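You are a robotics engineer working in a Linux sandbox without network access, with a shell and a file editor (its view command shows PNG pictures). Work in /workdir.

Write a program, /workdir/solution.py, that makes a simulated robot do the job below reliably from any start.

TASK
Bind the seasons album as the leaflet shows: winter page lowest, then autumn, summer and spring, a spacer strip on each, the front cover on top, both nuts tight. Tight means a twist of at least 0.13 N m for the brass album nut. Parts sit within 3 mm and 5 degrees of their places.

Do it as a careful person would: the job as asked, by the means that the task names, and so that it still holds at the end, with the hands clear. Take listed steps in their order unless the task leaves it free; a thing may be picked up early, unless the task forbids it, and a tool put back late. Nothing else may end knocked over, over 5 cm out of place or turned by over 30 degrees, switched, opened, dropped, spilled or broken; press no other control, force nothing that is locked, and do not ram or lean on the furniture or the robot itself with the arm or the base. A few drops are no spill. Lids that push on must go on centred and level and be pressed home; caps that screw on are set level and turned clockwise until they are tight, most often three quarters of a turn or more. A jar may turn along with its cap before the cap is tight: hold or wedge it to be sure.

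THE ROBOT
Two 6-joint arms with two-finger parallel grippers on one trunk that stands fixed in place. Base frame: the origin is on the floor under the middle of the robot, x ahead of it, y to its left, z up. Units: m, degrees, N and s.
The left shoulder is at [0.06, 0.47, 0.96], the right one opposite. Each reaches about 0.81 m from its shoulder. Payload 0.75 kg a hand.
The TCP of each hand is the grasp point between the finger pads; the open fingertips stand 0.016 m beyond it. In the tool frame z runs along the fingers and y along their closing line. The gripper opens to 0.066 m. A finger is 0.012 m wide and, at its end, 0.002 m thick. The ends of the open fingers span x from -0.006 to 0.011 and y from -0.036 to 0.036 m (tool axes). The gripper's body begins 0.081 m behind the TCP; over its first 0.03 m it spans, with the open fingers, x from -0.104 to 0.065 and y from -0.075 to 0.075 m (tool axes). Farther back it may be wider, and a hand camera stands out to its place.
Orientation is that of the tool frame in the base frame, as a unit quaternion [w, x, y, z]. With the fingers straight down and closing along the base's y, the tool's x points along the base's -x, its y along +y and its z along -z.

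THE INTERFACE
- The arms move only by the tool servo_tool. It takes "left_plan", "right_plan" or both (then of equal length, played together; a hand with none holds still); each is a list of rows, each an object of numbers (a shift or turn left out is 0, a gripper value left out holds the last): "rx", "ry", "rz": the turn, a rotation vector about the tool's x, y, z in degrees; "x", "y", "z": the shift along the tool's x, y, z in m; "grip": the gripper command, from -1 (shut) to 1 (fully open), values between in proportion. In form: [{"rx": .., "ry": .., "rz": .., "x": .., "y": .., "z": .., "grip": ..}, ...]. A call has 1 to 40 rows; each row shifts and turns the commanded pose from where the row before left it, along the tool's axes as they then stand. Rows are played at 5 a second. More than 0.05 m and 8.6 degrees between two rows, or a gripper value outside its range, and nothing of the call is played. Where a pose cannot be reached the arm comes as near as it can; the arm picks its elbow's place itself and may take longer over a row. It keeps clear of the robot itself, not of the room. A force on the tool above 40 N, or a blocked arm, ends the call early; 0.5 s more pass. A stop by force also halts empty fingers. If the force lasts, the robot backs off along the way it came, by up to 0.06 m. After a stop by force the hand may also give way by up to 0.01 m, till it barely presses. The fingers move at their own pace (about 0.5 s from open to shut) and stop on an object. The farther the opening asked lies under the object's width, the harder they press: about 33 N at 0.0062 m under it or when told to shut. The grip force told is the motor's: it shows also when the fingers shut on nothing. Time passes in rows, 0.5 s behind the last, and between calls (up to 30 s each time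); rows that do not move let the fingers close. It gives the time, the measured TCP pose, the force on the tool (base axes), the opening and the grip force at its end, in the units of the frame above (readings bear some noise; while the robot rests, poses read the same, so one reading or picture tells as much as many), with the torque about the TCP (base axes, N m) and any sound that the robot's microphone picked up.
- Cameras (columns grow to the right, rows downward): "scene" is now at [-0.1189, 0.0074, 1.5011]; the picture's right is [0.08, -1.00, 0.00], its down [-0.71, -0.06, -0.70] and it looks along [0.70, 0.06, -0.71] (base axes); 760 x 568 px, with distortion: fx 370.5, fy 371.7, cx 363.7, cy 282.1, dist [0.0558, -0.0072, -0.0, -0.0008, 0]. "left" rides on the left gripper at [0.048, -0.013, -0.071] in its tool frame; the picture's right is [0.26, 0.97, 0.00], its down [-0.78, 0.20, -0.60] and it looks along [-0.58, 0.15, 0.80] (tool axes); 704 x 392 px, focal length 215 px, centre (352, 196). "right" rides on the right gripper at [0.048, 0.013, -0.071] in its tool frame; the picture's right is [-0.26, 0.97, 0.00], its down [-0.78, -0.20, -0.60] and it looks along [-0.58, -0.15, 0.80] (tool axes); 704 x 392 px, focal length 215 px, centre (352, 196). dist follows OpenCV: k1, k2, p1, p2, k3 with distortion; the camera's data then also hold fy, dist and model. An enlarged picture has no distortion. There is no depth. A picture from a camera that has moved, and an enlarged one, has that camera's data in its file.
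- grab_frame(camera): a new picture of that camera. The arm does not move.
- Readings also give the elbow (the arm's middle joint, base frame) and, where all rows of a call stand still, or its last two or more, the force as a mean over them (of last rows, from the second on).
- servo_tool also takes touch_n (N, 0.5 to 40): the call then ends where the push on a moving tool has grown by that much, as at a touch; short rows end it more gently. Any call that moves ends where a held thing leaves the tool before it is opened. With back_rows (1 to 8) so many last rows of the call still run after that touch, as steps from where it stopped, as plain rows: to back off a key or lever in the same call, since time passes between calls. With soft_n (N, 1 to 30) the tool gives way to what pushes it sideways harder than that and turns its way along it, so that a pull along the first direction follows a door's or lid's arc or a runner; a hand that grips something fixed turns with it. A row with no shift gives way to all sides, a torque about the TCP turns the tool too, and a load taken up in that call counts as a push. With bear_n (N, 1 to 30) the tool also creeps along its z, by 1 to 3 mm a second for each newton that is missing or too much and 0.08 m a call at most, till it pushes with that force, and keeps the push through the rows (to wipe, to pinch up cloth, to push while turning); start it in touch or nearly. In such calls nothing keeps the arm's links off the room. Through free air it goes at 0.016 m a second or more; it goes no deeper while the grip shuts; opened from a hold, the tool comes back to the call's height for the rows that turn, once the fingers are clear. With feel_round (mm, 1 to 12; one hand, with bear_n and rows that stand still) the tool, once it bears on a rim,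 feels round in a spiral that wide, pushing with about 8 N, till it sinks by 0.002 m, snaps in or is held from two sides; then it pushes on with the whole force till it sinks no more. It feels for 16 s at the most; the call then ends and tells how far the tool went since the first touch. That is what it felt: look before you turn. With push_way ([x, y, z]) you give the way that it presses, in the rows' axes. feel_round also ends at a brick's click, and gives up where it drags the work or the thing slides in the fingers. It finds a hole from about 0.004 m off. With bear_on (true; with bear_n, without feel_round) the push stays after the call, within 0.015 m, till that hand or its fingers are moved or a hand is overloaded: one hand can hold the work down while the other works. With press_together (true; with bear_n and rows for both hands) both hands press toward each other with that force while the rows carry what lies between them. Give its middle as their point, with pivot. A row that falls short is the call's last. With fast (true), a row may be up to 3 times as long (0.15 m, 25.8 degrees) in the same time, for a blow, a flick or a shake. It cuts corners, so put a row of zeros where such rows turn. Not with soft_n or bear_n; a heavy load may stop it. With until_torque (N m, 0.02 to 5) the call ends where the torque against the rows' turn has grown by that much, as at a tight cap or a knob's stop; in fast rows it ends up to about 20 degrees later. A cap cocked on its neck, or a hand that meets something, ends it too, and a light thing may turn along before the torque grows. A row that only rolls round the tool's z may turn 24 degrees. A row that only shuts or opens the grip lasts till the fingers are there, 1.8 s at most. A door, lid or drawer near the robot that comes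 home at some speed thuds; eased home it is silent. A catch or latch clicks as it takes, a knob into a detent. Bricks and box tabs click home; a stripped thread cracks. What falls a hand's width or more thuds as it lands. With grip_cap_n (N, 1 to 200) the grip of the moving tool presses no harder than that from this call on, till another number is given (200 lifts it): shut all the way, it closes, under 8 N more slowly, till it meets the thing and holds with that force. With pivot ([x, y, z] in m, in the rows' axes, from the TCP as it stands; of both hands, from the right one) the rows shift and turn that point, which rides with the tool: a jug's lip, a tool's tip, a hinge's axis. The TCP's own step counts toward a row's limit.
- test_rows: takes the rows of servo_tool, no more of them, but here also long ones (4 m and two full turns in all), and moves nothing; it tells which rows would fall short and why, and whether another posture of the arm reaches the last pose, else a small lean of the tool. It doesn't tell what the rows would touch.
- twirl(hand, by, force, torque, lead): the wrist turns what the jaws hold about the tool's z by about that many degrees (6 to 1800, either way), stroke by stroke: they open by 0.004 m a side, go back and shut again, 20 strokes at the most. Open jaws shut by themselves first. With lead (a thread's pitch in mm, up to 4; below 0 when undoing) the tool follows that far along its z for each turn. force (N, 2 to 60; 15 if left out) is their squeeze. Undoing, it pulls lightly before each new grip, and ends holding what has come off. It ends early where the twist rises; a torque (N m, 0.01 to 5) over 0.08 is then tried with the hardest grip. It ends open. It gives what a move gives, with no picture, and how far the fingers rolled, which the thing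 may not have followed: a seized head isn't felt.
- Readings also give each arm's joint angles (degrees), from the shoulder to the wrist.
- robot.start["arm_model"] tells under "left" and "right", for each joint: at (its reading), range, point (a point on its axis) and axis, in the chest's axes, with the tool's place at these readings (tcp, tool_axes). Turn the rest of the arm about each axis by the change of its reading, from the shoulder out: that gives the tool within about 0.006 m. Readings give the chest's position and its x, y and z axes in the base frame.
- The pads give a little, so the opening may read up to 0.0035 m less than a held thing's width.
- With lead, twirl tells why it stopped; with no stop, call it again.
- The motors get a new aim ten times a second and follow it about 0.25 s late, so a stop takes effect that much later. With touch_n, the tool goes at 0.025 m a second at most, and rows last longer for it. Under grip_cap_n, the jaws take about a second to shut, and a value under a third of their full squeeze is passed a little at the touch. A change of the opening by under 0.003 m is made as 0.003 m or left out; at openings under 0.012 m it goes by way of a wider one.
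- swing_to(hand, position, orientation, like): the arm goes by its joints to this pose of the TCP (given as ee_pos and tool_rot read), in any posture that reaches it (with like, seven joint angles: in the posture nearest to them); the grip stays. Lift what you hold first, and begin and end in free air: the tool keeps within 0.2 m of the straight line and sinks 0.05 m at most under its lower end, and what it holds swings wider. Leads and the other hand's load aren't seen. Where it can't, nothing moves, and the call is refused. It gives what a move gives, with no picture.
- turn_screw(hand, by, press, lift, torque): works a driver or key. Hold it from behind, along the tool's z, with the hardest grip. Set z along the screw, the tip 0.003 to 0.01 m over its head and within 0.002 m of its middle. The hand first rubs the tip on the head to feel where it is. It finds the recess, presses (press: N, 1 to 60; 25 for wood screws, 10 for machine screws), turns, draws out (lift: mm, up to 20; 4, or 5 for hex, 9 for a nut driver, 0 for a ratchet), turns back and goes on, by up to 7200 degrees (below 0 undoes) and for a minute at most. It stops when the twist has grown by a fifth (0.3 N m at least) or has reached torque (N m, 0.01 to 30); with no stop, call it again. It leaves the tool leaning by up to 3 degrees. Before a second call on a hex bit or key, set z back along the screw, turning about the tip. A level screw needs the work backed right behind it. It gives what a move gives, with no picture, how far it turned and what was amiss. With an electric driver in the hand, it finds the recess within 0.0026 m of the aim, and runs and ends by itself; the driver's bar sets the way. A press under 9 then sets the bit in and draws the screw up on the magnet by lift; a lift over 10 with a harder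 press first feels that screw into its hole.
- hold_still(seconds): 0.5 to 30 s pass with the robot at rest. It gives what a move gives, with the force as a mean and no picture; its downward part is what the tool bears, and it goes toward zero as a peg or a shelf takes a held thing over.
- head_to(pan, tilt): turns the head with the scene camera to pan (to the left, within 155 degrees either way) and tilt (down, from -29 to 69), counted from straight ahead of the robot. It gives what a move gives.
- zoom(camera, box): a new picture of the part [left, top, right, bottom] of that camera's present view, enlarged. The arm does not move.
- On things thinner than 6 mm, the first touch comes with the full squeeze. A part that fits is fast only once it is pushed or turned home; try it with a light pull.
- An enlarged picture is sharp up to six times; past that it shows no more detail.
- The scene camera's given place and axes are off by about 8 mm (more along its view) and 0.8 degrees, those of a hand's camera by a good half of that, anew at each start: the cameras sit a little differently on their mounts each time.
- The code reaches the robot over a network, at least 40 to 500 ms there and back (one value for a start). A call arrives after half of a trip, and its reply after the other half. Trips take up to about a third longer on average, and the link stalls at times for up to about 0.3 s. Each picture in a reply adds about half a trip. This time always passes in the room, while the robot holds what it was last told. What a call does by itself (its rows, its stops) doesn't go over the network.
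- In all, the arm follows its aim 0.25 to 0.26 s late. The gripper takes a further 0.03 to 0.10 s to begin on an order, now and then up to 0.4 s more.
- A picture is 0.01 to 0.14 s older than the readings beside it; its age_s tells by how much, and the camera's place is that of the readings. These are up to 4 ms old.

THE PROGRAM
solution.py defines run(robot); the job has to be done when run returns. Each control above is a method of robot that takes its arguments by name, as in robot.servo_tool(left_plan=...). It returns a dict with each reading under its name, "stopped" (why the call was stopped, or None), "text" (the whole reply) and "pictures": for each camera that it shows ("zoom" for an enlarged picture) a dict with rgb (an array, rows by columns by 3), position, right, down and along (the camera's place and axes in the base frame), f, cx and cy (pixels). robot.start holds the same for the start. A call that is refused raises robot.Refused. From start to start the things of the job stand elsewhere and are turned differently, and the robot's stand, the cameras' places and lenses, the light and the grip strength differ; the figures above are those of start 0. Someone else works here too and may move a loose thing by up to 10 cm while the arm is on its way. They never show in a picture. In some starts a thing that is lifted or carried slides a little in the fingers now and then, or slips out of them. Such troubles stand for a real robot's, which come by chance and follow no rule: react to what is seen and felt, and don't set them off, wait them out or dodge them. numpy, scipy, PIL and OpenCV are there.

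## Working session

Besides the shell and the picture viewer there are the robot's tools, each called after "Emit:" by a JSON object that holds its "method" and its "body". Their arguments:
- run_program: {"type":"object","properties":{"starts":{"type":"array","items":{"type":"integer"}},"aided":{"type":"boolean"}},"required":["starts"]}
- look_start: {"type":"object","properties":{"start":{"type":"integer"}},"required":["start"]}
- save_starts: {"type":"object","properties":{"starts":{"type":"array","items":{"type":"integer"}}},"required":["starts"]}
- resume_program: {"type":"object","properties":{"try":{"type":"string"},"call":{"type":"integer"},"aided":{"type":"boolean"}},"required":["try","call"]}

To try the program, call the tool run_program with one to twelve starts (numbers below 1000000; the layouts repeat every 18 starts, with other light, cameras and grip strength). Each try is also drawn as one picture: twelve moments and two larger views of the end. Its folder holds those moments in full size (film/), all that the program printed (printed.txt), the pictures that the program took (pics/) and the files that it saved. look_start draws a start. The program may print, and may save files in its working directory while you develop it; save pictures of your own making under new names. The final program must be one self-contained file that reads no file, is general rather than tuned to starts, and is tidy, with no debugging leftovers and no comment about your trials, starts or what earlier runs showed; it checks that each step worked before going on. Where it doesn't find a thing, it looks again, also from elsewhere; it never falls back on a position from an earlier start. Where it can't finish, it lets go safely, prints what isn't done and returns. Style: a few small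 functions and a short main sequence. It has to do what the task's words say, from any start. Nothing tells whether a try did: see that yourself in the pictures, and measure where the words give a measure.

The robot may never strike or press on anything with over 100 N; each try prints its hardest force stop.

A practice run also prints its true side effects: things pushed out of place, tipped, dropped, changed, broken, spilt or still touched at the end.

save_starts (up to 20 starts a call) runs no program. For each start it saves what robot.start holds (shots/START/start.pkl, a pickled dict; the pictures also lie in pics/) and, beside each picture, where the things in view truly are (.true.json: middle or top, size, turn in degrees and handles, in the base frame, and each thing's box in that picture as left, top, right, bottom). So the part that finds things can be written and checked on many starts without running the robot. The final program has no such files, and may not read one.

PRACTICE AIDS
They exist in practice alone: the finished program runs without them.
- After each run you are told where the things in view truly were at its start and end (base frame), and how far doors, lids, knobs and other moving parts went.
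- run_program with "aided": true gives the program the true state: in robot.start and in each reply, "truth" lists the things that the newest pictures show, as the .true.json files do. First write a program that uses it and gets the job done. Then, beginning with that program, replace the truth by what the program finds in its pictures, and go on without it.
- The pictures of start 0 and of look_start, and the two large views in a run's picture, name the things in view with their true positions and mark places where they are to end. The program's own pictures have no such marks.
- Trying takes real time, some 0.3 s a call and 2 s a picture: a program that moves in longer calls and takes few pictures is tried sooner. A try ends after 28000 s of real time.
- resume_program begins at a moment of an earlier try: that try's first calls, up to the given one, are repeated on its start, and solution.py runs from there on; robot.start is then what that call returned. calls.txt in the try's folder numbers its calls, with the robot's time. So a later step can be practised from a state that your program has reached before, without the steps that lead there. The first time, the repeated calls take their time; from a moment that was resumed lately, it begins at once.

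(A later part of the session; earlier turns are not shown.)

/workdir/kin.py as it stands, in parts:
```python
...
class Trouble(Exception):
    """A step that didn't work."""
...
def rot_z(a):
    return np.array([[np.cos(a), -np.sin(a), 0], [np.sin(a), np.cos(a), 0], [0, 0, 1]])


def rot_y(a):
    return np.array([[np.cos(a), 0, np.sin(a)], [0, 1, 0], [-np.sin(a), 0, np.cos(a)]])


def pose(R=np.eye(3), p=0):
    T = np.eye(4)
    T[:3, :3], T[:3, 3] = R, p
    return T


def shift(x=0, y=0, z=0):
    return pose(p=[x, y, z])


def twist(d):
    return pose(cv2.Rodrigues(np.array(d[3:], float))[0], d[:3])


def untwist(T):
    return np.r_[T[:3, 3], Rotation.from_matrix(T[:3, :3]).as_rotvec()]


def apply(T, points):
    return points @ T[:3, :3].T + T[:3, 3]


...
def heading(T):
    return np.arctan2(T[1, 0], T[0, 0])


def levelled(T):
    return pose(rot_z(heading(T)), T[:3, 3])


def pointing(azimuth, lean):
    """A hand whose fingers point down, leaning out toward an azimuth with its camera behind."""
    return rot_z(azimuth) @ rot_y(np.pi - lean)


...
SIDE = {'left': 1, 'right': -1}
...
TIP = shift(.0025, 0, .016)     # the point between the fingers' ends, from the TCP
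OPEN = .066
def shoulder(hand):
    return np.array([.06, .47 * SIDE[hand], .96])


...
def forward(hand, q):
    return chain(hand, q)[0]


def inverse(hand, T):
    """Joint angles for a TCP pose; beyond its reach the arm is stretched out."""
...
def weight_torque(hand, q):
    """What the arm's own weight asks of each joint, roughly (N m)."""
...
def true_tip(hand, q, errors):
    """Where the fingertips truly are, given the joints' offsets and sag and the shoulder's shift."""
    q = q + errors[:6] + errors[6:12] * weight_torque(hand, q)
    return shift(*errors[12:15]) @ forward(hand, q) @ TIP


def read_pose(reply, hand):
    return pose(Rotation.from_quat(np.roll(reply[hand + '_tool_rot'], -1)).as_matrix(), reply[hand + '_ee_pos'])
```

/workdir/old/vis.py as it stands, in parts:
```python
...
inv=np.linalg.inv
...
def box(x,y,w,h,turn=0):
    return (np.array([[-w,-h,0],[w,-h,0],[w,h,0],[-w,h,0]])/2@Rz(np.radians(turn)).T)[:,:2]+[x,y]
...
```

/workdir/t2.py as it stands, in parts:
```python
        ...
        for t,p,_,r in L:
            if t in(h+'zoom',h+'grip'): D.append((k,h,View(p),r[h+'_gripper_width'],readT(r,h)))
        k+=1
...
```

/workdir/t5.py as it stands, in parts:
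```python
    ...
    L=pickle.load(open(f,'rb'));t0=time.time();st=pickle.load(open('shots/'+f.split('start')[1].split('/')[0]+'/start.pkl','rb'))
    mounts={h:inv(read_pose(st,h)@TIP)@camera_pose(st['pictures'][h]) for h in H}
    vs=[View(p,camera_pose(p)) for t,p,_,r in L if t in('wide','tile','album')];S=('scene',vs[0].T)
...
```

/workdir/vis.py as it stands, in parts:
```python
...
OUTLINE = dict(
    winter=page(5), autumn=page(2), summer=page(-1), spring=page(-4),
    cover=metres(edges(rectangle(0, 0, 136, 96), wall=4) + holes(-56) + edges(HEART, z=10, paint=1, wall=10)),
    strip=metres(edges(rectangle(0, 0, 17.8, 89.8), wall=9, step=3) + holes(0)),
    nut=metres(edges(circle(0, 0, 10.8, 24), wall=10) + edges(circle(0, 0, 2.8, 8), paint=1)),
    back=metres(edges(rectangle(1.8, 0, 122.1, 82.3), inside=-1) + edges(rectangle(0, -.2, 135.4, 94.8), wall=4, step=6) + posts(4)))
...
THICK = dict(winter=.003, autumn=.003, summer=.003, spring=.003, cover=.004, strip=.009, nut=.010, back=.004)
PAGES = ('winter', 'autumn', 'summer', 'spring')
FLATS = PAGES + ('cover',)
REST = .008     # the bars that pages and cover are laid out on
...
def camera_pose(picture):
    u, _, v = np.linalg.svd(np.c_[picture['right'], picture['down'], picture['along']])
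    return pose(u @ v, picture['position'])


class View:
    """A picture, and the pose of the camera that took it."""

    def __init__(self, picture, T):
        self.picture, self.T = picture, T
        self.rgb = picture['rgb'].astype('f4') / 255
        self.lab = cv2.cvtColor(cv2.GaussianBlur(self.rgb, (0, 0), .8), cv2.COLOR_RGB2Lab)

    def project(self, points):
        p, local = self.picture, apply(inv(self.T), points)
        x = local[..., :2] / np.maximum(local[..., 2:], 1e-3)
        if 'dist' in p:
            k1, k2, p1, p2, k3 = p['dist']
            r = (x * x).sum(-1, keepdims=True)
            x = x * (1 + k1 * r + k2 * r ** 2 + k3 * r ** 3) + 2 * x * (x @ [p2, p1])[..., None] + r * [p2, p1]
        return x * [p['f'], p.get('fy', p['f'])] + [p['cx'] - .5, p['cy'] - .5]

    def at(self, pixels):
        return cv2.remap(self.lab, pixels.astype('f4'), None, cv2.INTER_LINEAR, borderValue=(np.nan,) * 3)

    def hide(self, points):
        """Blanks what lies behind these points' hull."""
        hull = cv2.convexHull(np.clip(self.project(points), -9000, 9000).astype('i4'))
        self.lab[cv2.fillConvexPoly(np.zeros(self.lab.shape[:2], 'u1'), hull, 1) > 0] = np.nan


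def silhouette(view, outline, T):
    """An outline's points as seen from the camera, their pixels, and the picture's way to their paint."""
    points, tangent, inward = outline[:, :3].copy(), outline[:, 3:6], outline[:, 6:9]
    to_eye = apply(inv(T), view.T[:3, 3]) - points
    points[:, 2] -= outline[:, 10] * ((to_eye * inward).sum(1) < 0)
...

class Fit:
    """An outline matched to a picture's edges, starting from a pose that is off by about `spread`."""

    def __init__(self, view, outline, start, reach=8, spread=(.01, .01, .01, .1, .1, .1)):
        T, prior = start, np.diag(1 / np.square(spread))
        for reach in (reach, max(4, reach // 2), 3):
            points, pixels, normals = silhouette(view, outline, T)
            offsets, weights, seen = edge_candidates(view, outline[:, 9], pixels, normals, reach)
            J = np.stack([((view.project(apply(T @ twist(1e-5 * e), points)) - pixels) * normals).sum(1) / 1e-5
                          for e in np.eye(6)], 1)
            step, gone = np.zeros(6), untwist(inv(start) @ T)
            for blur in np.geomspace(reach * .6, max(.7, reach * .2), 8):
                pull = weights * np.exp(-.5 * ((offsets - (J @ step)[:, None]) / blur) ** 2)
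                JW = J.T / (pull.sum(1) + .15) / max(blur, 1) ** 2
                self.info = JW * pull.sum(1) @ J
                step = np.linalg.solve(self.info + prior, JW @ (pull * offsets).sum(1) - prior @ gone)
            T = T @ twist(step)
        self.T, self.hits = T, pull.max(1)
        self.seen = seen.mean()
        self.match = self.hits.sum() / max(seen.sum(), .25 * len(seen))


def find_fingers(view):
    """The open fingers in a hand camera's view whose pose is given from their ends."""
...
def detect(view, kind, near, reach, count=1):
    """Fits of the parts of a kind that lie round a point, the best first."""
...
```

View /workdir/runs/009_start0/pics/005_zoom.png

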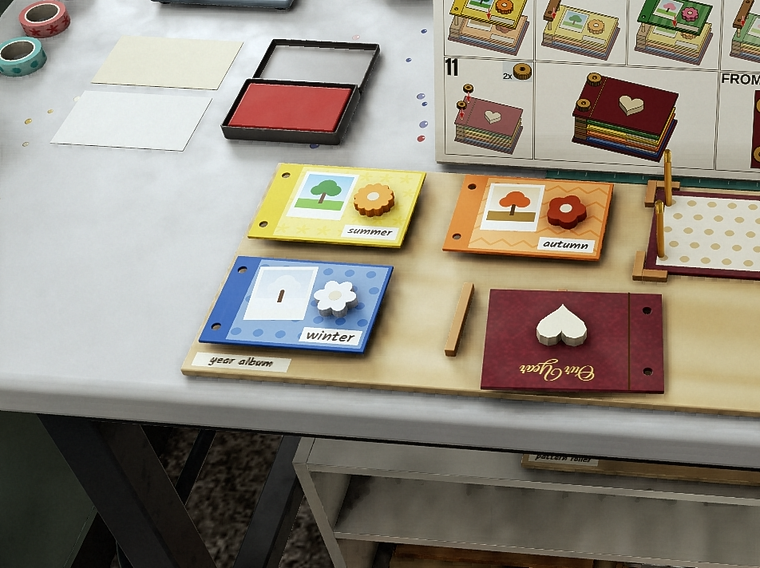

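View /workdir/runs/009_start0/pics/007_zoom.png

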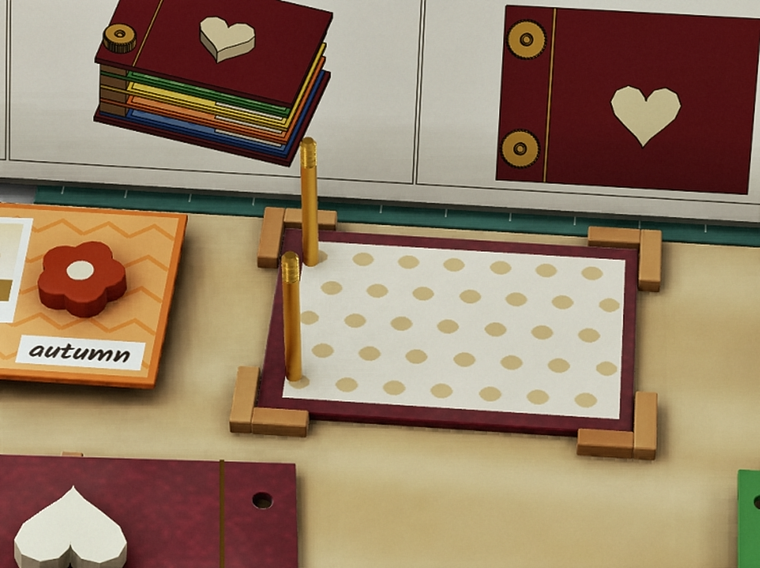

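View /workdir/runs/009_start0/pics/025_left.png

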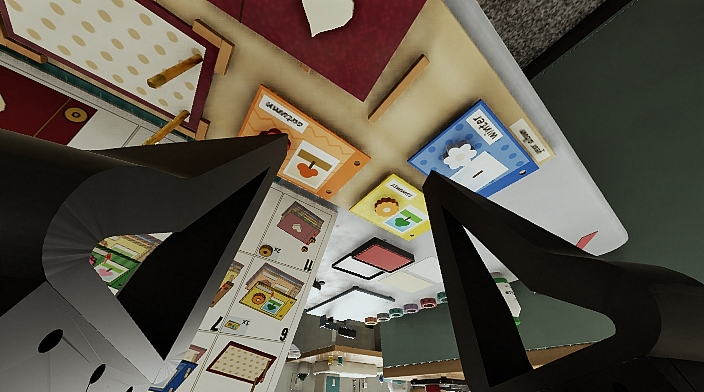

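```bash
cd /workdir && cp vis.py old/vis_v2.py && cp kin.py old/kin_v2.py && python3 - <<'E'
s=open('vis.py').read()
s=s.replace('''        self.T, self.hits = T, pull.max(1)
        self.seen = seen.mean()
        self.match = self.hits.sum() / max(seen.sum(), .25 * len(seen))
''','''        self.view, self.T, self.hits, self.seen = view, T, pull.max(1), seen.mean()
        self.match = self.hits.sum() / max(seen.sum(), .25 * len(seen))
        self.camera = inv(T) @ view.T
        ray = np.r_[self.camera[:3, 3], 0, 0, 0] * .003
        floor = np.diag(np.square([.00015, .00015, .00015, .003, .003, .002])) + np.outer(ray, ray)
        self.root = np.linalg.cholesky(inv(inv(info + np.eye(6)) + floor)).T

    def miss(self, camera, T):
        """How badly these poses of the camera and the part agree with the picture."""
        D = self.camera @ inv(camera) @ T
        return lenient(self.root @ np.r_[D[:3, 3], D[2, 1], D[0, 2], D[1, 0]])
''')
s=s.replace('''                self.info = JW * pull.sum(1) @ J
                step = np.linalg.solve(self.info + prior,''','''                info = JW * pull.sum(1) @ J
                step = np.linalg.solve(info + prior,''')
s=s.replace('''class Fit:''','''def lenient(misses):
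    """Misses in standard deviations, shrunk so that a wild one doesn't rule a fit."""
    return misses / (1 + misses @ misses / 9) ** .35


class Fit:''')
s=s.replace('''    def hide(self, points):
        """Blanks what lies behind these points' hull."""
        hull = cv2.convexHull(np.clip(self.project(points), -9000, 9000).astype('i4'))
        self.lab[cv2.fillConvexPoly(np.zeros(self.lab.shape[:2], 'u1'), hull, 1) > 0] = np.nan
''','''    def hide(self, points):
        """Blanks what lies behind these points' hull."""
        hull = cv2.convexHull(np.clip(self.project(points), -9000, 9000).astype('i4'))
        self.lab[cv2.fillConvexPoly(np.zeros(self.lab.shape[:2], 'u1'), hull, 1) > 0] = np.nan

    def hide_fingers(self, tip, gap):
        for s in (1, -1):
            self.hide(apply(tip, np.array([[x * (.0065 + .3 * t), s * (gap / 2 - .001 + y * (.002 + .5 * t)), .001 - t]
                                           for t in (0, .055) for x in (-1, 1) for y in (0, 1)])))
''')
s=s.replace('''    """A picture, and the pose of the camera that took it."""

    def __init__(self, picture, T):
        self.picture, self.T = picture, T
''','''    """A picture, the pose of the camera that took it, and the reading which that pose comes from."""

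    def __init__(self, picture, T, reading=None):
        self.picture, self.T, self.reading = picture, T, reading
''')
open('vis.py','w').write(s)
E
cat > arm.py <<'E'
from vis import *
# ---------------------------------------------------------------- the robot

def block(x, y, z, step=.01):
    """Points that fill a box."""
    axes = [np.linspace(a, b, int(np.ceil((b - a) / step)) + 1) for a, b in (x, y, z)]
    return np.stack(np.meshgrid(*axes), -1).reshape(-1, 3)


BODY = apply(inv(TIP), np.vstack([block((-.025, .025), (-.075, .075), (-.108, -.081)),
                                  block((.04, .068), (-.027, .027), (-.095, -.068)),
                                  block((-.104, -.025), (-.03, .03), (-.135, -.08), .014),
                                  block((-.045, .045), (-.045, .045), (-.24, -.11), .03)]))


def finger_points(gap):
    return np.array([[x * (.0053 + .27 * t), s * (gap / 2 + .41 * t), -t]
                     for t in np.linspace(0, .08, 11) for x in (-1, -.5, 0, .5, 1) for s in (1, -1)])


def lag(hand, q, way):
    """How far each joint's command has to lie beyond its goal, for weight and for friction the way it goes."""
    load = weight_torque(hand, q)
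    sag = np.array([0, -.07, -.55, 0, .07, 0]) - np.array([0, .171, 0, .6, 1.05, 0]) * load
    return np.radians(sag + way * np.array([.35, .28 + .064 * load[1], .4, .18, .28, .28]))


class Head:
    """The scene camera."""
    SPREAD = np.array([.008, .008, .012, .012, .012, .012])

    def __init__(self, robot):
        self.robot, self.errors, self.whole = robot, np.zeros(6), robot.start['pictures']['scene']

    def camera(self, reading, errors):
        return reading @ twist(errors)

    def turn(self, pan, tilt):
        self.robot.head_to(pan=pan, tilt=tilt)
        self.whole = self.robot.grab_frame(camera='scene')['pictures']['scene']

    def look(self, point, radius):
        """An enlarged view of the table round a point."""
        size = np.array(self.whole['rgb'].shape[1::-1])
        corners = View(self.whole, camera_pose(self.whole)).project(point + block((-.6, .6), (-1, 1), (0, 0), 2) * radius)
        half = size * np.clip((np.ptp(corners, axis=0) / size).max(), 1 / 7, 1) / 2
        middle = np.clip((corners.min(0) + corners.max(0)) / 2, half, size - half)
        picture = self.robot.zoom(camera='scene', box=[*map(float, np.r_[middle - half, middle + half])])['pictures']['zoom']
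        return View(picture, self.camera(camera_pose(picture), self.errors), camera_pose(picture))


class Arm:
    """An arm with its hand and camera. Poses given to it and told by it are true poses of the fingertips."""
    SPREAD = np.repeat([.03, .06, .003, .02, .002, .0005, .008], 3)

    def __init__(self, robot, hand):
        self.robot, self.hand, self.errors = robot, hand, np.zeros(21)
        self.mount = inv(read_pose(robot.start, hand) @ TIP) @ camera_pose(robot.start['pictures'][hand])
        self.way, self.extra = np.ones(6, int), np.zeros((3, 6))
        self.read(robot.start)
        self.aim = self.q

    def read(self, reply):
        self.q, self.gap = inverse(self.hand, read_pose(reply, self.hand)), reply[self.hand + '_gripper_width']
        self.reply = reply

    @property
    def tip(self):
        return true_tip(self.hand, self.q, self.errors)

    def solve(self, T):
        """The joint readings at which the fingertips have this pose."""
        true = inverse(self.hand, shift(*-self.errors[12:15]) @ T @ inv(TIP))
        q = true - self.errors[:6]
        for _ in range(2):
            q = true - self.errors[:6] - self.errors[6:12] * weight_torque(self.hand, q)
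        return q

    def camera(self, reading, errors):
        return true_tip(self.hand, reading, errors) @ twist(errors[15:]) @ self.mount

    def look(self):
        picture = self.robot.grab_frame(camera=self.hand)['pictures'][self.hand]
        view = View(picture, self.camera(self.q, self.errors), self.q)
        view.hide_fingers(self.tip, self.gap)
        return view

    def servo(self, rows, **options):
        self.read(self.robot.servo_tool(**{self.hand + '_plan': rows}, **options))
        if self.reply['stopped']:
            self.aim = self.q + lag(self.hand, self.q, 0)
            raise Trouble(f"the {self.hand} arm was stopped: {self.reply['stopped']}")

    def open(self, gap):
        self.servo([{'grip': 2 * gap / OPEN - 1}])

    def play(self, path):
        """Runs through joint angles, a row each, making up for sag and friction."""
        rows, peak, joints = [], self.q, np.arange(6)
        for q in path:
            gone = (q - peak) * self.way
            back = gone < -np.radians(.05)
            self.way, peak = np.where(back, -self.way, self.way), np.where(back | (gone > 0), q, peak)
            aim = peak + lag(self.hand, q, self.way) + self.extra[self.way, joints]
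            step = untwist(inv(forward(self.hand, self.aim)) @ forward(self.hand, aim))
            rows.append(dict(zip(('x', 'y', 'z', 'rx', 'ry', 'rz'), map(float, np.r_[step[:3], np.degrees(step[3:])]))))
            self.aim = aim
        for k in range(0, len(rows), 40):
            self.servo(rows[k:k + 40])
        self.extra[self.way, joints] = np.clip(self.aim - self.q - lag(self.hand, self.q, self.way), -.008, .008)
        log('play', self.hand, np.array(path), self.aim, self.q, self.way)

    def leg(self, poses, speed=.15):
        """Joint angles for each row of a move through these poses that starts and ends gently."""
        steps = np.array([untwist(inv(a) @ b) for a, b in zip(poses, poses[1:])])
        time = np.r_[0, np.cumsum(np.maximum(norm(steps[:, :3], axis=1) / speed, norm(steps[:, 3:], axis=1) / .55) + 1e-9)]
        count = int(np.ceil(5 * time[-1])) + 3
        pace = np.minimum(np.minimum(np.arange(count) + 1, (count - np.arange(count)) ** 2 / 3), 3)
        angles = np.array([self.solve(T) for T in poses])
        return list(np.array([np.interp(np.cumsum(pace) / pace.sum() * time[-1], time, a) for a in angles.T]).T)

    def line(self, start, goal, speed=.15):
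        step = untwist(inv(start) @ goal)
        return self.leg([start @ twist(step * s) for s in np.linspace(0, 1, 12)], speed)

    def slide(self, goal, speed=.08):
        self.play(self.line(self.tip, goal, speed))

    def travel(self, goal, terrain, load=np.zeros((0, 3)), margin=.015):
        """Goes to a pose, lifting the hand and its load just clear of what stands on the way."""
        points = np.vstack([BODY, finger_points(self.gap), load])
        poses = [true_tip(self.hand, q, self.errors) for q in np.linspace(self.q, self.solve(goal), 60)]
        lift = np.array([max(0, margin - terrain.clearance(apply(T, points))) for T in poses])
        along = np.r_[0, np.cumsum([norm(untwist(inv(a) @ b) * [1, 1, 1, .1, .1, .1]) for a, b in zip(poses, poses[1:])])]
        lift = (lift - np.maximum(abs(along - along[:, None]) - .025, 0)).max(1)
        poses = [shift(z=z) @ T for z, T in zip(lift, poses)]
        self.play((self.line(self.tip, poses[0]) if lift[0] > .001 else []) + self.leg(poses)
                  + (self.line(poses[-1], goal, .08) if lift[-1] > .001 else []))

    def settle(self, goal, points, tolerance):
        """Nudges as few joints as will do, till these points of the hand lie where the goal pose has them."""
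        def place(T):
            return np.r_[(apply(T, points) * [1, 1, .4]).ravel(), .012 * T[:3, :3].ravel()]

        for _ in range(7):
            miss = place(goal) - place(self.tip)
            log('settle', miss)
            if norm(miss[:-9].reshape(-1, 3), axis=1).max() < tolerance:
                return
            J = np.array([place(true_tip(self.hand, self.q + d, self.errors)) - place(self.tip) for d in 1e-5 * np.eye(6)]).T / 1e-5
            nudges = [np.linalg.lstsq(J * used, miss, rcond=1e-4)[0] * used for used in np.ndindex(*[2] * 6)]
            scatter = norm(J, axis=0) * np.radians(.04)
            nudge = min(nudges, key=lambda d: norm(np.r_[miss - J @ d, scatter * ((d != 0) + 1.5 * (d * self.way < 0) + abs(d) / .005)]))
            self.play([self.q + nudge / 2, self.q + nudge])

    def swing(self, T):
        """Goes to a pose in free air by the robot's own way, which also fixes where the command stands."""
        before, self.aim = self.q, self.solve(T)
        T = forward(self.hand, self.aim)
        self.read(self.robot.swing_to(hand=self.hand, position=T[:3, 3].tolist(),
                                      orientation=np.roll(Rotation.from_matrix(T[:3, :3]).as_quat(), 1).tolist()))
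        self.way = np.where(self.q > before, 1, -1)

    @property
    def rest(self):
        return pose(pointing(0, 0), [.3, .5 * SIDE[self.hand], 1.03])


E
cat > cal.py <<'E'
from arm import *
# ---------------------------------------------------------------- the bench

RESTS = [(-.335, -.112), (-.335, 0), (-.17, -.112), (-.17, 0), (.17, -.112)]    # the board's pairs of bars, from the album
HOLES = dict(strip=np.array([[0, .03, 0], [0, -.03, 0]]), nut=np.zeros((1, 3)),
             **{kind: np.array([[-.056, .03, 0], [-.056, -.03, 0]]) for kind in FLATS})
KNOB = dict(strip=(0, 0), nut=(0, 0), cover=(.01, -.002), **{kind: (.031, .002) for kind in PAGES})
POST = .062     # the posts' height over the back cover


def solid(kind):
    """Points that fill a part."""
    x, y = abs(OUTLINE[kind][:, :2]).max(0)
    return block((-x, x), (-y, y), (-THICK[kind], 0))


class Terrain:
    """A map of how high things stand, each a little widened."""
    CELL = .004

    def __init__(self, album, parts):
        x, y = np.mgrid[0:1:self.CELL, -1:1:self.CELL]
        behind = apply(inv(album), np.dstack([x, y, 0 * x]))[..., 1] - .065
        leaflet = (album[2, 3] + np.clip(behind / .55, .06, .28)) * (behind > 0)
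        self.height = np.maximum(np.maximum(leaflet, .86 * (x < .2)), album[2, 3] - THICK['back']).astype('f4')
        self.add(album, (0, 0), (.078, .058), .004)
        for hole in HOLES['cover']:
            self.add(album, hole[:2], (.003, .003), POST)
        for x, y in RESTS:
            for side in (-.05, .05):
                self.add(album, (x + side, y), (.005, .043), REST - THICK['back'])
        for kind, T in parts:
            self.add(T, (0, 0), solid(kind).max(0)[:2], 0)
            if kind in FLATS:
                self.add(T, KNOB[kind], (.019, .019), .01)

    def cells(self, points):
        return np.clip(np.round((points[:, :2] + [0, 1]) / self.CELL).astype(int), 0, np.array(self.height.shape) - 1)

    def add(self, T, middle, half, top):
        points = apply(T, block(*[(m - h - .004, m + h + .004) for m, h in zip(middle, half)], (top, top), .002))
        np.maximum.at(self.height, tuple(self.cells(points).T), points[:, 2].astype('f4'))

    def clearance(self, points):
        return (points[:, 2] - self.height[tuple(self.cells(points).T)]).min()


def lying(T, height):
    """How far a part is from lying level with its top at a height."""
    return lenient(np.array([(T[2, 3] - height) / .0002, T[0, 2] / .002, T[1, 2] / .002]))


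def fuse(fits, height=None):
    """The pose of a part that agrees best with these fits, and with its likely height."""
    def misses(d):
        T = fits[-1].T @ twist(d)
        return np.concatenate([fit.miss(fit.view.T, T) for fit in fits] + ([lying(T, height)] if height else []))
    return fits[-1].T @ twist(least_squares(misses, np.zeros(6), x_scale=.001).x)


class Bench:
    """The robot, and what it knows of the album and the loose parts."""

    def __init__(self, robot):
        self.head, self.arms = Head(robot), [Arm(robot, hand) for hand in SIDE]
        self.album, self.loose, self.bound = None, [], []

    def terrain(self, without=None):
        return Terrain(self.album, self.bound + [(kind, fit.T) for kind, fit in self.loose if fit is not without])

    def height(self, kind, T):
        """How high a part's top is if it lies there on the board or on its bars."""
        board = self.album[2, 3] - THICK['back']
        on_bars = kind in FLATS and abs((inv(self.album) @ T)[0, 3]) > .07
        return board + REST * on_bars + THICK[kind]

    def find_album(self):
        for turn in (None, (0, 47), (15, 47), (-15, 47), (0, 35)):
            if turn:
                self.head.turn(*turn)
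            near = np.array([.48, .05, .753])
            for fit in detect(self.head.look(near, .3), 'back', near, .3):
                fit = Fit(self.head.look(fit.T[:3, 3] + [.01, 0, .02], .11), OUTLINE['back'], fit.T, 14)
                if fit.match > .4:
                    self.album = levelled(fit.T)
                    return fit
        raise Trouble('the back cover is not to be seen')

    def survey(self, wanted):
        """Finds the loose parts of the kinds in a list with the scene camera."""
        found = []
        for side in (-.23, .23):
            middle = apply(self.album, np.array([side, -.06, 0]))
            view = self.head.look(middle, .3)
            for kind in dict.fromkeys(wanted):
                near = np.r_[middle[:2], self.height(kind, pose(p=middle))]
                found += [(kind, fit) for fit in detect(view, kind, near, .25, wanted.count(kind) + 1)]
        self.loose, taken = [], self.bound + [('cover', self.album)]
        for kind, fit in sorted(found, key=lambda f: -f[1].match * f[1].seen):
            fit.T = fuse([fit], self.height(kind, fit.T))
            twin = any(k == kind and norm((T - fit.T)[:2, 3]) < .02 for k, T in taken)
            if not twin and (inv(self.album) @ fit.T)[1, 3] < .06 and [k for k, _ in self.loose].count(kind) < wanted.count(kind):
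                self.loose.append((kind, fit))
                taken.append((kind, fit.T))


# ---------------------------------------------------------------- calibration

def adjust(eyes, parts, sightings):
    """Fits the errors of the cameras and arms, and the parts' poses, to all sightings (eye, part, fit)."""
    cuts = np.cumsum([len(eye.errors) for eye in eyes])
    rises = [THICK[kind] + REST * (kind in FLATS) for kind, _ in parts]

    def unpack(x):
        *errors, moves = np.split(x[1:], cuts)
        return dict(zip(eyes, errors)), [T @ twist(d) for (_, T), d in zip(parts, moves.reshape(-1, 6))]

    def misses(x):
        errors, poses = unpack(x)
        cameras = {view: eye.camera(view.reading, errors[eye]) for eye, view in {(eye, fit.view) for eye, _, fit in sightings}}
        return np.concatenate([[(x[0] - .75) / .03]] + [errors[eye] / eye.SPREAD for eye in eyes]
                              + [lying(T, x[0] + rise) for T, rise in zip(poses, rises)]
                              + [fit.miss(cameras[fit.view], poses[k]) for _, k, fit in sightings])

    x = np.r_[parts[0][1][2, 3] - rises[0], np.concatenate([eye.errors for eye in eyes]), np.zeros(6 * len(parts))]
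    errors, poses = unpack(least_squares(misses, x, x_scale='jac', max_nfev=25, ftol=1e-3).x)
    for eye in eyes:
        eye.errors = errors[eye]
    return [(kind, T) for (kind, _), T in zip(parts, poses)]


def viewpoint(arm, point, turn, lean):
    """A pose within reach from which the hand's camera sees a point."""
    way = point - shoulder(arm.hand)
    for lean in np.radians(np.arange(lean, 56, 2)):
        R = pointing(np.arctan2(way[1], way[0]) + np.radians(turn) * SIDE[arm.hand], lean)
        T = pose(R, point - R @ (.22 * rot_y(-.3)[:, 2] + arm.mount[:3, 3]))
        T[2, 3] = max(T[2, 3], point[2] + .11)
        if norm(apply(T, np.array([0, 0, -.216])) - shoulder(arm.hand)) < .57:
            break
    return T


def tour(arm, album):
    """Views of the board from several postures; they also show how the camera sits on the hand."""
    views = []
    for side, turn, lean in (.27, -50, 0), (.27, 5, 15), (.17, 50, 10), (.02, 30, 25), (0, 0, 20), (0, -25, 30), (.12, -30, 15):
        try:
            arm.swing(viewpoint(arm, apply(album, np.array([-side * SIDE[arm.hand], -.05 * (side > .1), 0])), turn, lean))
        except arm.robot.Refused:
            continue
        arm.read(arm.robot.hold_still(seconds=.5))
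        views.append(arm.look())
    arm.swing(arm.rest)
    blend = dict(views[0].picture, rgb=np.mean([view.picture['rgb'] for view in views], 0))
    arm.mount = shift(*-find_fingers(View(blend, arm.mount)).T[:3, 3]) @ arm.mount
    views = [View(view.picture, arm.camera(view.reading, arm.errors), view.reading) for view in views]
    for view in views:
        view.hide_fingers(view.T @ inv(arm.mount), OPEN)
    return views


def sight(view, kind, T, reach):
    """The fit of a part in a hand camera's view, if it shows well: searched for, or within a reach in pixels."""
    if norm((T - view.T)[:3, 3]) > .36:
        return []
    if reach:
        fits = [Fit(view, OUTLINE[kind], T, reach, (.003, .003, .003, .02, .02, .02))]
    else:
        shown = np.isfinite(view.at(silhouette(view, OUTLINE[kind], T)[1][None])).mean()
        fits = detect(view, kind, T[:3, 3], .05) if kind in FLATS and shown > .6 else []
    return [fit for fit in fits if fit.seen > .4 and fit.match > .4]


def calibrate(bench, wanted):
    """Maps the board with the scene camera, and fits both arms' errors to that map."""
    for arm in bench.arms:
        arm.swing(arm.rest)
    back = bench.find_album()
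    bench.survey([kind for kind in wanted if kind != 'nut'])
    found = [('back', back)] + bench.loose
    scene = [(bench.head, k, fit) for k, (_, fit) in enumerate(found)]
    parts = adjust([bench.head], [(kind, fit.T) for kind, fit in found], scene)
    views = [(arm, view) for arm in bench.arms for view in tour(arm, levelled(parts[0][1]))]
    for reach in (None, 6, 4):
        sightings = [(arm, k, fit) for arm, view in views for k, part in enumerate(parts) for fit in sight(view, *part, reach)]
        parts = adjust([bench.head] + bench.arms, parts, scene + sightings)
        for arm, view in views:
            view.T = arm.camera(view.reading, arm.errors)
    for arm in bench.arms:
        if len({fit.view for eye, _, fit in sightings if eye is arm}) < 4:
            raise Trouble(f'the {arm.hand} camera saw too little to calibrate its arm')
    bench.album = levelled(parts[0][1])


E
cat > plan.py <<'E'
from cal import *
# ---------------------------------------------------------------- planning

GAP = dict(strip=.042, nut=.042, cover=.062, **{kind: .058 for kind in PAGES})     # the opening before a grasp
WIDTH = dict(strip=.018, nut=.022, cover=.036, **{kind: .033 for kind in PAGES})
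TURNS = dict(strip=2, nut=24)       # how many ways round a part fits


def grips(kind):
    """Poses of the fingertips in a part's frame that hold it."""
    azimuths = dict(strip=(90, 270), cover=(41, 90, 139, 221, 270, 319)).get(kind, range(0, 360, 15))
    floor = .0015 - (0 if kind in FLATS else THICK[kind])
    return [pose(pointing(a, lean), np.r_[KNOB[kind], floor] + .0055 * np.sin(lean) * np.array([np.cos(a), np.sin(a), np.sign(lean)]))
            for a in np.radians(azimuths) for lean in np.radians([-28, -14, 0, 10, 20, 28, 35, 41, 46, 50])]


def strain(hand, T, terrain, points):
    """How awkward a pose of the fingertips is; infinite if it's out of reach or touches something."""
    reach = norm(apply(T, np.array([-TIP[0, 3], 0, -.216])) - shoulder(hand))
    if not .25 < reach < .588:
        return np.inf
    q = np.degrees(inverse(hand, T @ inv(TIP)))
    if q[1] > 65 or abs(q[3]) > 115 or not 18 < q[4] < 118 or abs(q[5]) > 160:
        return np.inf
    room = terrain.clearance(apply(T, BODY))
    if room < .004 or terrain.clearance(apply(T, points)) < -.003:
        return np.inf
    lean = np.arccos(np.clip(-T[2, 2], -1, 1))
    return (lean / .7) ** 2 + (q[5] / 150) ** 2 + np.exp((reach - .58) / .015) + np.exp((25 - q[4]) / 8) + np.exp((.01 - room) / .008)


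def alike(kind, T):
    """All poses in which a part looks as in this one."""
    count = TURNS.get(kind, 1)
    return [T @ pose(rot_z(2 * np.pi * k / count)) for k in range(count)]


def spots(bench, kind, terrain):
    """Poses on the bare middle of the board where a part can be put down to take it anew."""
    found = []
    for x in (0, -.03, .03, -.06, .06):
        for y in (-.115, -.14):
            for turn in np.radians(np.arange(0, 360 / TURNS.get(kind, 1), 30)):
                T = bench.album @ pose(rot_z(turn), [x, y, THICK[kind] - THICK['back']])
                if terrain.clearance(apply(T, solid(kind) * [1.1, 1.1, 1])) > -.002:
                    found.append(T)
    return found


def plan(bench, kind, start, goal, terrain, held=None):
    """The first leg of the easiest way to bring a part to its goal: the cost, the arm, the grip and where to put it.

    With `held` (arm, grip) the part is in the hand already.
    """
    hands = [(arm, grip) for arm in bench.arms for grip in grips(kind)] + ([held] if held else [])
    points = finger_points(GAP[kind])

    def costs(T):
        return np.array([strain(arm.hand, T @ grip, terrain, points) for arm, grip in hands])

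    def best(table):
        return table.reshape(len(table), -1).min(0)

    first = costs(start) if not held else np.r_[np.full(len(hands) - 1, np.inf), 0]
    places = alike(kind, goal)
    table = np.array([costs(T) for T in places]) * 2
    onward = np.zeros(len(places))
    if (first + table).min() > 9:
        relays = [T for spot in spots(bench, kind, terrain) for T in [spot]]
        if relays:
            more = np.array([costs(T) for T in relays])
            table, onward = np.vstack([table, more]), np.r_[onward, np.full(len(relays), np.inf)]
            for _ in range(3):
                onward[len(places):] = 4 + (more + (table + onward[:, None]).min(0)).min(1)
            places = places + relays
    total = first + table + onward[:, None]
    k, g = np.unravel_index(total.argmin(), total.shape)
    return total[k, g], *hands[g], places[k], onward[k] == 0


E
cat > p1.py <<'E'
import pickle,json,glob,time,sys
from plan import *
np.set_printoptions(precision=3,suppress=True,linewidth=200)
class R: pass
K={'winter page':'winter','autumn page':'autumn','summer page':'summer','spring page':'spring','album front cover':'cover','spacer strip':'strip','brass album nut':'nut'}
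ORDER=['winter','strip','autumn','strip','summer','strip','spring','strip','cover','nut','nut']
def seats(album):
    z,out,n=0,[],0
    for kind in ORDER:
        if kind=='nut': out.append(album@shift(-.056,.03*(1-2*n),z+.01));n+=1;continue
        z+=THICK[kind];out.append(album@shift(-.056*(kind=='strip'),0,z))
    return out
for s in map(int,sys.argv[1:]):
    r=R();r.start=pickle.load(open(f'shots/{s}/start.pkl','rb'));b=Bench(r)
    tr=json.load(open(glob.glob(f'shots/{s}/pics/*scene*.true.json')[0]))['things']
    c=[t for t in tr if t['name']=='album back cover'][0]['centre'];b.album=pose(rot_z(-np.pi/2),[c[0],c[1],.753])
    loose=[]
    for t in tr:
        if t['name'] in K:
            k=K[t['name']];f=R();f.T=pose(rot_z(np.radians(t['yaw'])),[*t['centre'][:2],.749+THICK[k]+REST*(k in FLATS)]);b.loose.append((k,f))
    t0=time.time();out=[]
    for kind,goal in zip(ORDER,seats(b.album)):
        c=[f for k,f in b.loose if k==kind]
        if not c: out.append(kind+' missing');b.bound.append((kind,goal));continue
        f=c[-1];o=kind[:3]+':'
        for n in range(4):
            cost,arm,grip,place,final=plan(b,kind,f.T,goal,b.terrain(f))
            if not np.isfinite(cost): o+=' FAIL';break
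            A,B=f.T@grip,place@grip;az=lambda T:np.degrees(np.arctan2(T[1,1],T[0,1]))-90
            o+=f' {arm.hand[0].upper()}{np.degrees(np.arctan2(grip[2,0],-grip[2,2]))*-1:.0f}({(az(A)+180)%360-180:.0f}>{(az(B)+180)%360-180:.0f})'+(f'c{cost:.0f}' if n==0 else '');f.T=place
            if final: break
        out.append(o);b.loose=[l for l in b.loose if l[1] is not f];b.bound.append((kind,goal))
    print(s,b.album[:2,3],f'{time.time()-t0:.0f}s',' | '.join(out))
E
export OMP_NUM_THREADS=1; (python3 p1.py 0 1 2 3 4 5 > o0.txt &  python3 p1.py 6 7 9 10 12 13 15 > o1.txt; wait); cat o0.txt o1.txt
```

```text
0 [0.606 0.05 ] 2s win: FAIL | str: R20(0>0)c10 L35(0>0) | aut: L20(0>-90)c14 L46(-105>-15) | str: R20(0>0)c10 L35(0>0) | sum: L41(-45>-45)c8 | str: R28(0>0)c10 L35(0>0) | spr: R20(120>30)c12 L41(-120>-30) | str: R35(0>0)c11 L35(0>0) | cov: L10(7>-90)c10 L35(41>-49) | nut: R-14(2>-165)c10 L35(-90>-30) | nut: R20(75>75)c7 L20(-45>-30)
1 [0.506 0.   ] 2s win: L0(0>-90)c6 R20(-30>60) | str: R10(0>90)c6 L20(-90>0) | aut: L28(-45>-45)c6 | str: R10(0>90)c6 L20(-90>0) | sum: L28(-45>-45)c5 | str: R10(0>90)c6 L20(-90>0) | spr: R20(75>75)c3 | str: R10(0>90)c6 L20(-90>0) | cov: L20(-49>-49)c6 | nut: R41(105>45)c7 | nut: R28(105>45)c4
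2 [0.456 0.   ] 2s win: L28(0>0)c8 | str: R0(45>90)c5 L10(-90>0) | aut: L20(-45>-45)c3 | str: R10(0>90)c5 L10(-90>0) | sum: L20(-60>-60)c3 | str: R10(0>90)c5 L10(-90>0) | spr: R10(45>45)c1 | str: R41(0>0)c8 | cov: L28(0>0)c4 | nut: R35(-75>45)c5 | nut: R28(120>45)c3
3 [ 0.506 -0.05 ] 2s win: L0(0>-90)c6 R10(-30>60) | str: R0(0>90)c9 L35(-90>0) | aut: L10(-15>-105)c6 R10(-30>60) | str: R0(0>90)c9 L35(-90>0) | sum: L10(15>-75)c6 R10(-30>60) | str: R35(0>0)c7 | spr: R10(45>45)c1 | str: R35(0>0)c6 | cov: R28(49>49)c3 | nut: R28(-75>45)c4 | nut: R20(105>45)c2
4 [ 0.556 -0.05 ] 2s win: L10(30>-60)c7 R20(-30>60) | str: FAIL | aut: L20(-15>-105)c8 R20(-30>60) | str: FAIL | sum: L10(15>-75)c7 R20(-30>60) | str: R10(0>90)c12 L46(-90>0) | spr: R20(60>60)c3 | str: R10(0>90)c12 L41(-90>0) | cov: R35(49>49)c5 | nut: R41(90>30)c7 | nut: R28(-61>45)c3
5 [0.506 0.15 ] 3s win: L10(-60>-60)c1 | str: R20(0>30)c7 L0(30>0) | aut: L10(-30>-30)c1 | str: R20(0>30)c6 L0(30>0) | sum: L10(-30>-30)c1 | str: R28(0>30)c6 L0(30>0) | spr: L20(-45>-45)c1 | str: L28(0>0)c4 | cov: L0(-49>-49)c1 | nut: R20(75>75)c6 L0(-45>-45) | nut: L41(-75>30)c6
6 [ 0.456 -0.05 ] 2s win: L0(0>-90)c5 R10(-15>75) | str: R-14(-180>-180)c7 | aut: L28(-45>-45)c6 | str: R20(0>0)c5 | sum: L28(-60>-60)c7 | str: R20(0>0)c4 | spr: R0(45>45)c1 | str: R20(0>0)c4 | cov: R20(49>49)c2 | nut: R20(105>45)c3 | nut: R20(120>45)c2
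7 [0.456 0.05 ] 2s win: L10(-75>-75)c3 | str: R10(0>90)c5 L10(-90>0) | aut: L10(-45>-45)c1 | str: R10(0>90)c5 L0(-90>0) | sum: L10(-45>-45)c2 | str: R10(-4>90)c5 L0(-90>0) | spr: R20(75>75)c3 | str: R10(0>90)c5 L0(-90>0) | cov: L10(-49>-49)c1 | nut: R41(120>60)c8 | nut: R35(120>60)c4
9 [0.506 0.1  ] 4s win: L10(-45>-45)c2 | str: R10(8>30)c6 L10(30>0) | aut: L10(-45>-45)c1 | str: R10(0>30)c5 L0(30>0) | sum: L10(-45>-45)c1 | str: R20(0>60)c6 L0(-120>0) | spr: L28(-75>-75)c3 | str: R20(0>90)c6 L0(-90>0) | cov: L10(-49>-49)c1 | nut: R10(70>75)c5 L10(-60>-30) | nut: R10(60>60)c5 L0(-60>-30)
10 [ 0.406 -0.05 ] 2s win: L-28(90>90)c9 | str: R10(0>0)c3 | aut: L20(-45>-45)c4 | str: R10(0>0)c2 | sum: L-28(90>90)c5 | str: R10(0>0)c2 | spr: R0(45>45)c0 | str: R10(0>0)c2 | cov: R20(49>49)c3 | nut: R20(120>45)c2 | nut: R10(135>60)c1
12 [0.506 0.05 ] 2s win: L-28(90>90)c8 | str: R10(0>90)c5 L10(-90>0) | aut: L20(-45>-45)c2 | str: R10(0>90)c5 L10(-90>0) | sum: L20(-45>-45)c2 | str: R10(0>90)c5 L10(-90>0) | spr: R35(75>75)c5 | str: R10(0>90)c6 L10(-90>0) | cov: L20(0>0)c3 | nut: R0(45>45)c6 L20(-90>-45) | nut: R41(-41>45)c6
13 [0.556 0.1  ] 3s win: L20(-45>-45)c5 | str: R20(0>30)c7 L10(30>0) | aut: L20(-30>-30)c2 | str: R20(0>30)c6 L10(30>0) | sum: L20(-45>-45)c2 | str: R20(0>30)c7 L10(30>0) | spr: L35(-45>-45)c5 | str: R35(0>90)c8 L10(-90>0) | cov: L-28(2>-180)c3 | nut: R20(-51>60)c7 L20(-90>-30) | nut: R20(75>75)c6 L10(-45>-30)
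15 [0.506 0.   ] 2s win: L0(0>-90)c6 R20(-30>60) | str: R10(0>90)c6 L20(-90>0) | aut: L28(-45>-45)c6 | str: R10(0>90)c6 L20(-90>0) | sum: L28(-45>-45)c5 | str: R10(0>90)c6 L20(-90>0) | spr: R20(75>75)c3 | str: R10(0>90)c6 L20(-90>0) | cov: L28(40>-49)c3 | nut: R41(105>45)c7 | nut: R28(105>45)c4
```

```bash
cd /workdir && cat > p2.py <<'E'
import sys;sys.argv=sys.argv[:1]
exec(open('p1.py').read())
def setup(s):
    r=R();r.start=pickle.load(open(f'shots/{s}/start.pkl','rb'));b=Bench(r)
    tr=json.load(open(glob.glob(f'shots/{s}/pics/*scene*.true.json')[0]))['things']
    c=[t for t in tr if t['name']=='album back cover'][0]['centre'];b.album=pose(rot_z(-np.pi/2),[c[0],c[1],.753])
    for t in tr:
        if t['name'] in K:
            k=K[t['name']];f=R();f.T=pose(rot_z(np.radians(t['yaw'])),[*t['centre'][:2],.749+THICK[k]+REST*(k in FLATS)]);b.loose.append((k,f))
    return b
def why(b,kind,T,ter):
    for arm in b.arms:
        for g in grips(kind):
            A=T@g;reach=norm(apply(A,np.array([-TIP[0,3],0,-.216]))-shoulder(arm.hand))
            if reach<.588:
                p=apply(A,BODY);c=p[:,2]-ter.height[tuple(ter.cells(p).T)];F=finger_points(GAP[kind]);pf=apply(A,F);cf=pf[:,2]-ter.height[tuple(ter.cells(pf).T)]
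                print(arm.hand,'az',round(np.degrees(np.arctan2(A[1,1],A[0,1]))-90),'lean',round(-np.degrees(np.arctan2(g[2,0],-g[2,2]))),'r %.3f'%reach,np.degrees(inverse(arm.hand,A@inv(TIP))).round(),'body %.3f'%c.min(),BODY[c.argmin()],'f %.3f'%cf.min(),F[cf.argmin()])
if __name__=='__main__':
    b=setup(0);f=[f for k,f in b.loose if k=='winter'][0];why(b,'winter',seats(b.album)[0],b.terrain(f));print(len(spots(b,'winter',b.terrain(f))))
    b=setup(4);f=[f for k,f in b.loose if k=='strip'][-1];why(b,'strip',seats(b.album)[1],b.terrain(f));print(len(spots(b,'strip',b.terrain(f))))
    print([(k,f.T[:2,3],round(np.degrees(heading(f.T)))) for k,f in b.loose])
E
OMP_NUM_THREADS=1 python3 p2.py
```

```text
left az -60 lean 41 r 0.585 [-35.  67.  41. -28.  37.  43.] body -0.027 [ 0.056  0.009 -0.084] f -0.016 [ 0.025  0.059 -0.072]
left az -60 lean 46 r 0.574 [-34.  65.  49. -40.  29.  54.] body -0.036 [ 0.056  0.009 -0.084] f -0.021 [ 0.025  0.059 -0.072]
left az -60 lean 50 r 0.566 [-34.  64.  53. -52.  25.  67.] body -0.042 [ 0.056  0.009 -0.084] f -0.016 [ 0.012  0.059 -0.072]
left az -45 lean 41 r 0.575 [-38.  64.  48. -10.  28.  14.] body -0.008 [ 0.037  0.027 -0.093] f 0.001 [ 0.005  0.029 -0.   ]
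left az -45 lean 46 r 0.563 [-38.  62.  55. -16.  18.  20.] body -0.002 [ 0.023  0.035 -0.097] f 0.001 [ 0.005  0.029 -0.   ]
left az -45 lean 50 r 0.554 [-38.  61.  59. -29.  12.  33.] body -0.008 [ 0.023  0.035 -0.097] f 0.001 [ 0.005  0.029 -0.   ]
left az -30 lean 41 r 0.577 [-42.  65.  47.  16.  29. -23.] body 0.005 [ 0.023  0.055 -0.097] f -0.016 [ 0.025  0.059 -0.072]
left az -30 lean 46 r 0.565 [-42.  62.  54.  26.  20. -33.] body 0.005 [ 0.012  0.055 -0.097] f -0.021 [ 0.025  0.059 -0.072]
left az -30 lean 50 r 0.556 [-42.  62.  58.  41.  14. -48.] body -0.001 [ 0.012  0.055 -0.097] f -0.026 [ 0.025  0.059 -0.072]
left az -15 lean 46 r 0.579 [-46.  66.  46.  42.  33. -59.] body 0.019 [-0.008  0.075 -0.097] f 0.001 [ 0.005  0.029 -0.   ]
left az -15 lean 50 r 0.571 [-46.  65.  50.  53.  30. -70.] body 0.017 [ 0.066 -0.027 -0.084] f 0.001 [ 0.005  0.029 -0.   ]
right az 30 lean 50 r 0.582 [ 45.  68.  44. -32.  22.  40.] body 0.006 [ 0.066 -0.027 -0.084] f 0.001 [ 0.005  0.029 -0.   ]
right az 45 lean 46 r 0.587 [41. 69. 40.  7. 25. -9.] body 0.013 [ 0.066 -0.009 -0.084] f 0.001 [ 0.005  0.029 -0.   ]
right az 45 lean 50 r 0.578 [ 41.  67.  46.  11.  17. -13.] body 0.006 [ 0.066 -0.009 -0.084] f 0.001 [ 0.005  0.029 -0.   ]
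right az 60 lean 50 r 0.588 [ 37.  71.  39.  39.  28. -51.] body 0.006 [ 0.066  0.018 -0.084] f 0.001 [ 0.005  0.029 -0.   ]
2
left az 0 lean 46 r 0.581 [-53.  67.  44.  50.  49. -80.] body 0.024 [ 0.066 -0.027 -0.084] f 0.001 [ 0.005  0.021 -0.   ]
left az 0 lean 50 r 0.576 [-54.  67.  47.  57.  48. -87.] body 0.017 [ 0.066 -0.027 -0.084] f 0.001 [ 0.005  0.021 -0.   ]
right az 0 lean 50 r 0.586 [ 55.  70.  41. -55.  50.  84.] body 0.017 [ 0.066 -0.027 -0.084] f 0.001 [ 0.005  0.021 -0.   ]
48
[('winter', array([0.444, 0.285]), -90), ('strip', array([ 0.556, -0.185]), -90), ('autumn', array([0.556, 0.12 ]), -90), ('strip', array([ 0.556, -0.24 ]), -90), ('summer', array([0.556, 0.285]), -90), ('strip', array([ 0.556, -0.295]), -90), ('spring', array([ 0.444, -0.22 ]), -90), ('strip', array([ 0.556, -0.35 ]), -90), ('cover', array([0.444, 0.12 ]), -90), ('nut', array([ 0.436, -0.344]), 14), ('nut', array([ 0.454, -0.4  ]), -90)]
```

```bash
cd /workdir && cat > p3.py <<'E'
import pickle,glob,sys
sys.path.insert(0,'.')
from kin import *
import vis
np.set_printoptions(precision=2,suppress=True,linewidth=200)
for f in sorted(glob.glob('runs/009_*/obs.pkl')):
    things,obs,x,mounts,views=pickle.load(open(f,'rb'))
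    for j,h in enumerate(SIDE):
        e=x[7+21*j:][:21];q=np.radians([-53*SIDE[h],67,44,50*SIDE[h],49,-80*SIDE[h]])
        print(f[9:-8],h,np.degrees(e[:6]+e[6:12]*weight_torque(h,q)),e[12:15]*1e3)
st=pickle.load(open('shots/0/start.pkl','rb'));print(st['arm_model']['left'])
E
python3 p3.py | cut -c1-1500
```

```text
start0 left [ 0.23 -0.    0.24  0.69  0.2   0.  ] [ 0.62 -1.16  0.78]
start0 right [-0.19 -0.02 -0.2   1.39 -1.02  4.23] [-0.39  0.84 -0.82]
start10 left [-0.37  0.32 -0.06  0.64 -1.53  3.33] [-0.37  0.72  0.47]
start10 right [-0.42 -0.07 -0.41  0.61  0.88  0.86] [ 0.37 -1.08 -0.73]
start13 left [-1.1   0.01 -0.27 -0.08 -1.76 -1.15] [-0.32  1.28  0.03]
start13 right [-1.57 -0.47  0.76  2.08  2.   -1.31] [ 0.54 -0.85  0.13]
start15 left [ 0.71 -0.41 -0.3  -1.22  1.28 -2.27] [ 0.51  1.11 -0.47]
start15 right [-1.55 -0.33  0.06  4.91 -1.05 -0.72] [-0.13 -1.2   0.69]
start2 left [-0.14  0.04 -0.21  1.1   2.39  0.01] [0.34 2.32 0.11]
start2 right [-0.67 -0.24  0.38  3.6  -0.17  3.08] [-0.09 -2.1   0.11]
start4 left [-0.28  0.58 -0.45  1.51  0.4   0.85] [-0.5  -0.76  0.76]
start4 right [-0.7  -0.14  0.32  2.12 -0.46 -0.15] [ 0.49  0.44 -0.55]
start5 left [ 0.74  0.18  0.14 -0.99  1.83 -0.36] [ 0.45 -0.27  0.79]
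start5 right [ 0.09 -0.61  0.65  0.95 -0.    0.02] [ 0.01  0.58 -0.48]
start7 left [-0.77  0.45  0.26  2.83  0.74  3.07] [ 0.04 -0.88  0.93]
start7 right [ 0.38  0.44 -0.36 -1.34  1.22 -1.16] [ 0.29  0.75 -0.71]
{'at': [40.95, 9.14, 0.01, 86.48, 0.0, 85.49, 40.76], 'range': [[-175.0, 175.0], [-104.0, 70.0], [0.0, 0.0], [2.0, 178.0], [-175.0, 175.0], [-105.0, 126.0], [-175.0, 175.0]], 'point': [[0.06, 0.47, -0.048], [0.06, 0.47, 0.0], [0.06, 0.47, 0.0], [0.1404, 0.4002, 0.2867], [0.2908, 0.2698, 0.2671], [0.3659, 0.2046, 0.2573], [0.3644, 0.2059, 0.1526]], 'axis': [[0.0, 0.0, -1.0], [0.6554, 0.7553, 0.0], [0.0, 0.0, 0.0], [0.6554, 0.7553, 0.0], [-0.7517, 0.6522, 0.098], [0.6554, 0.7553, 0.0], [0.0147, -0.0128, 0.9998]], 'slides': [False, False, False, False, False, False, False], 'tcp': [0.3631, 0.2071, 0.0576], 'tool_axes': [[-0.9999, 0.0024, 0.014], [0.0025, 0.9999, 0.0127], [-0.0139, 0.0128, -0.9998]]}
```

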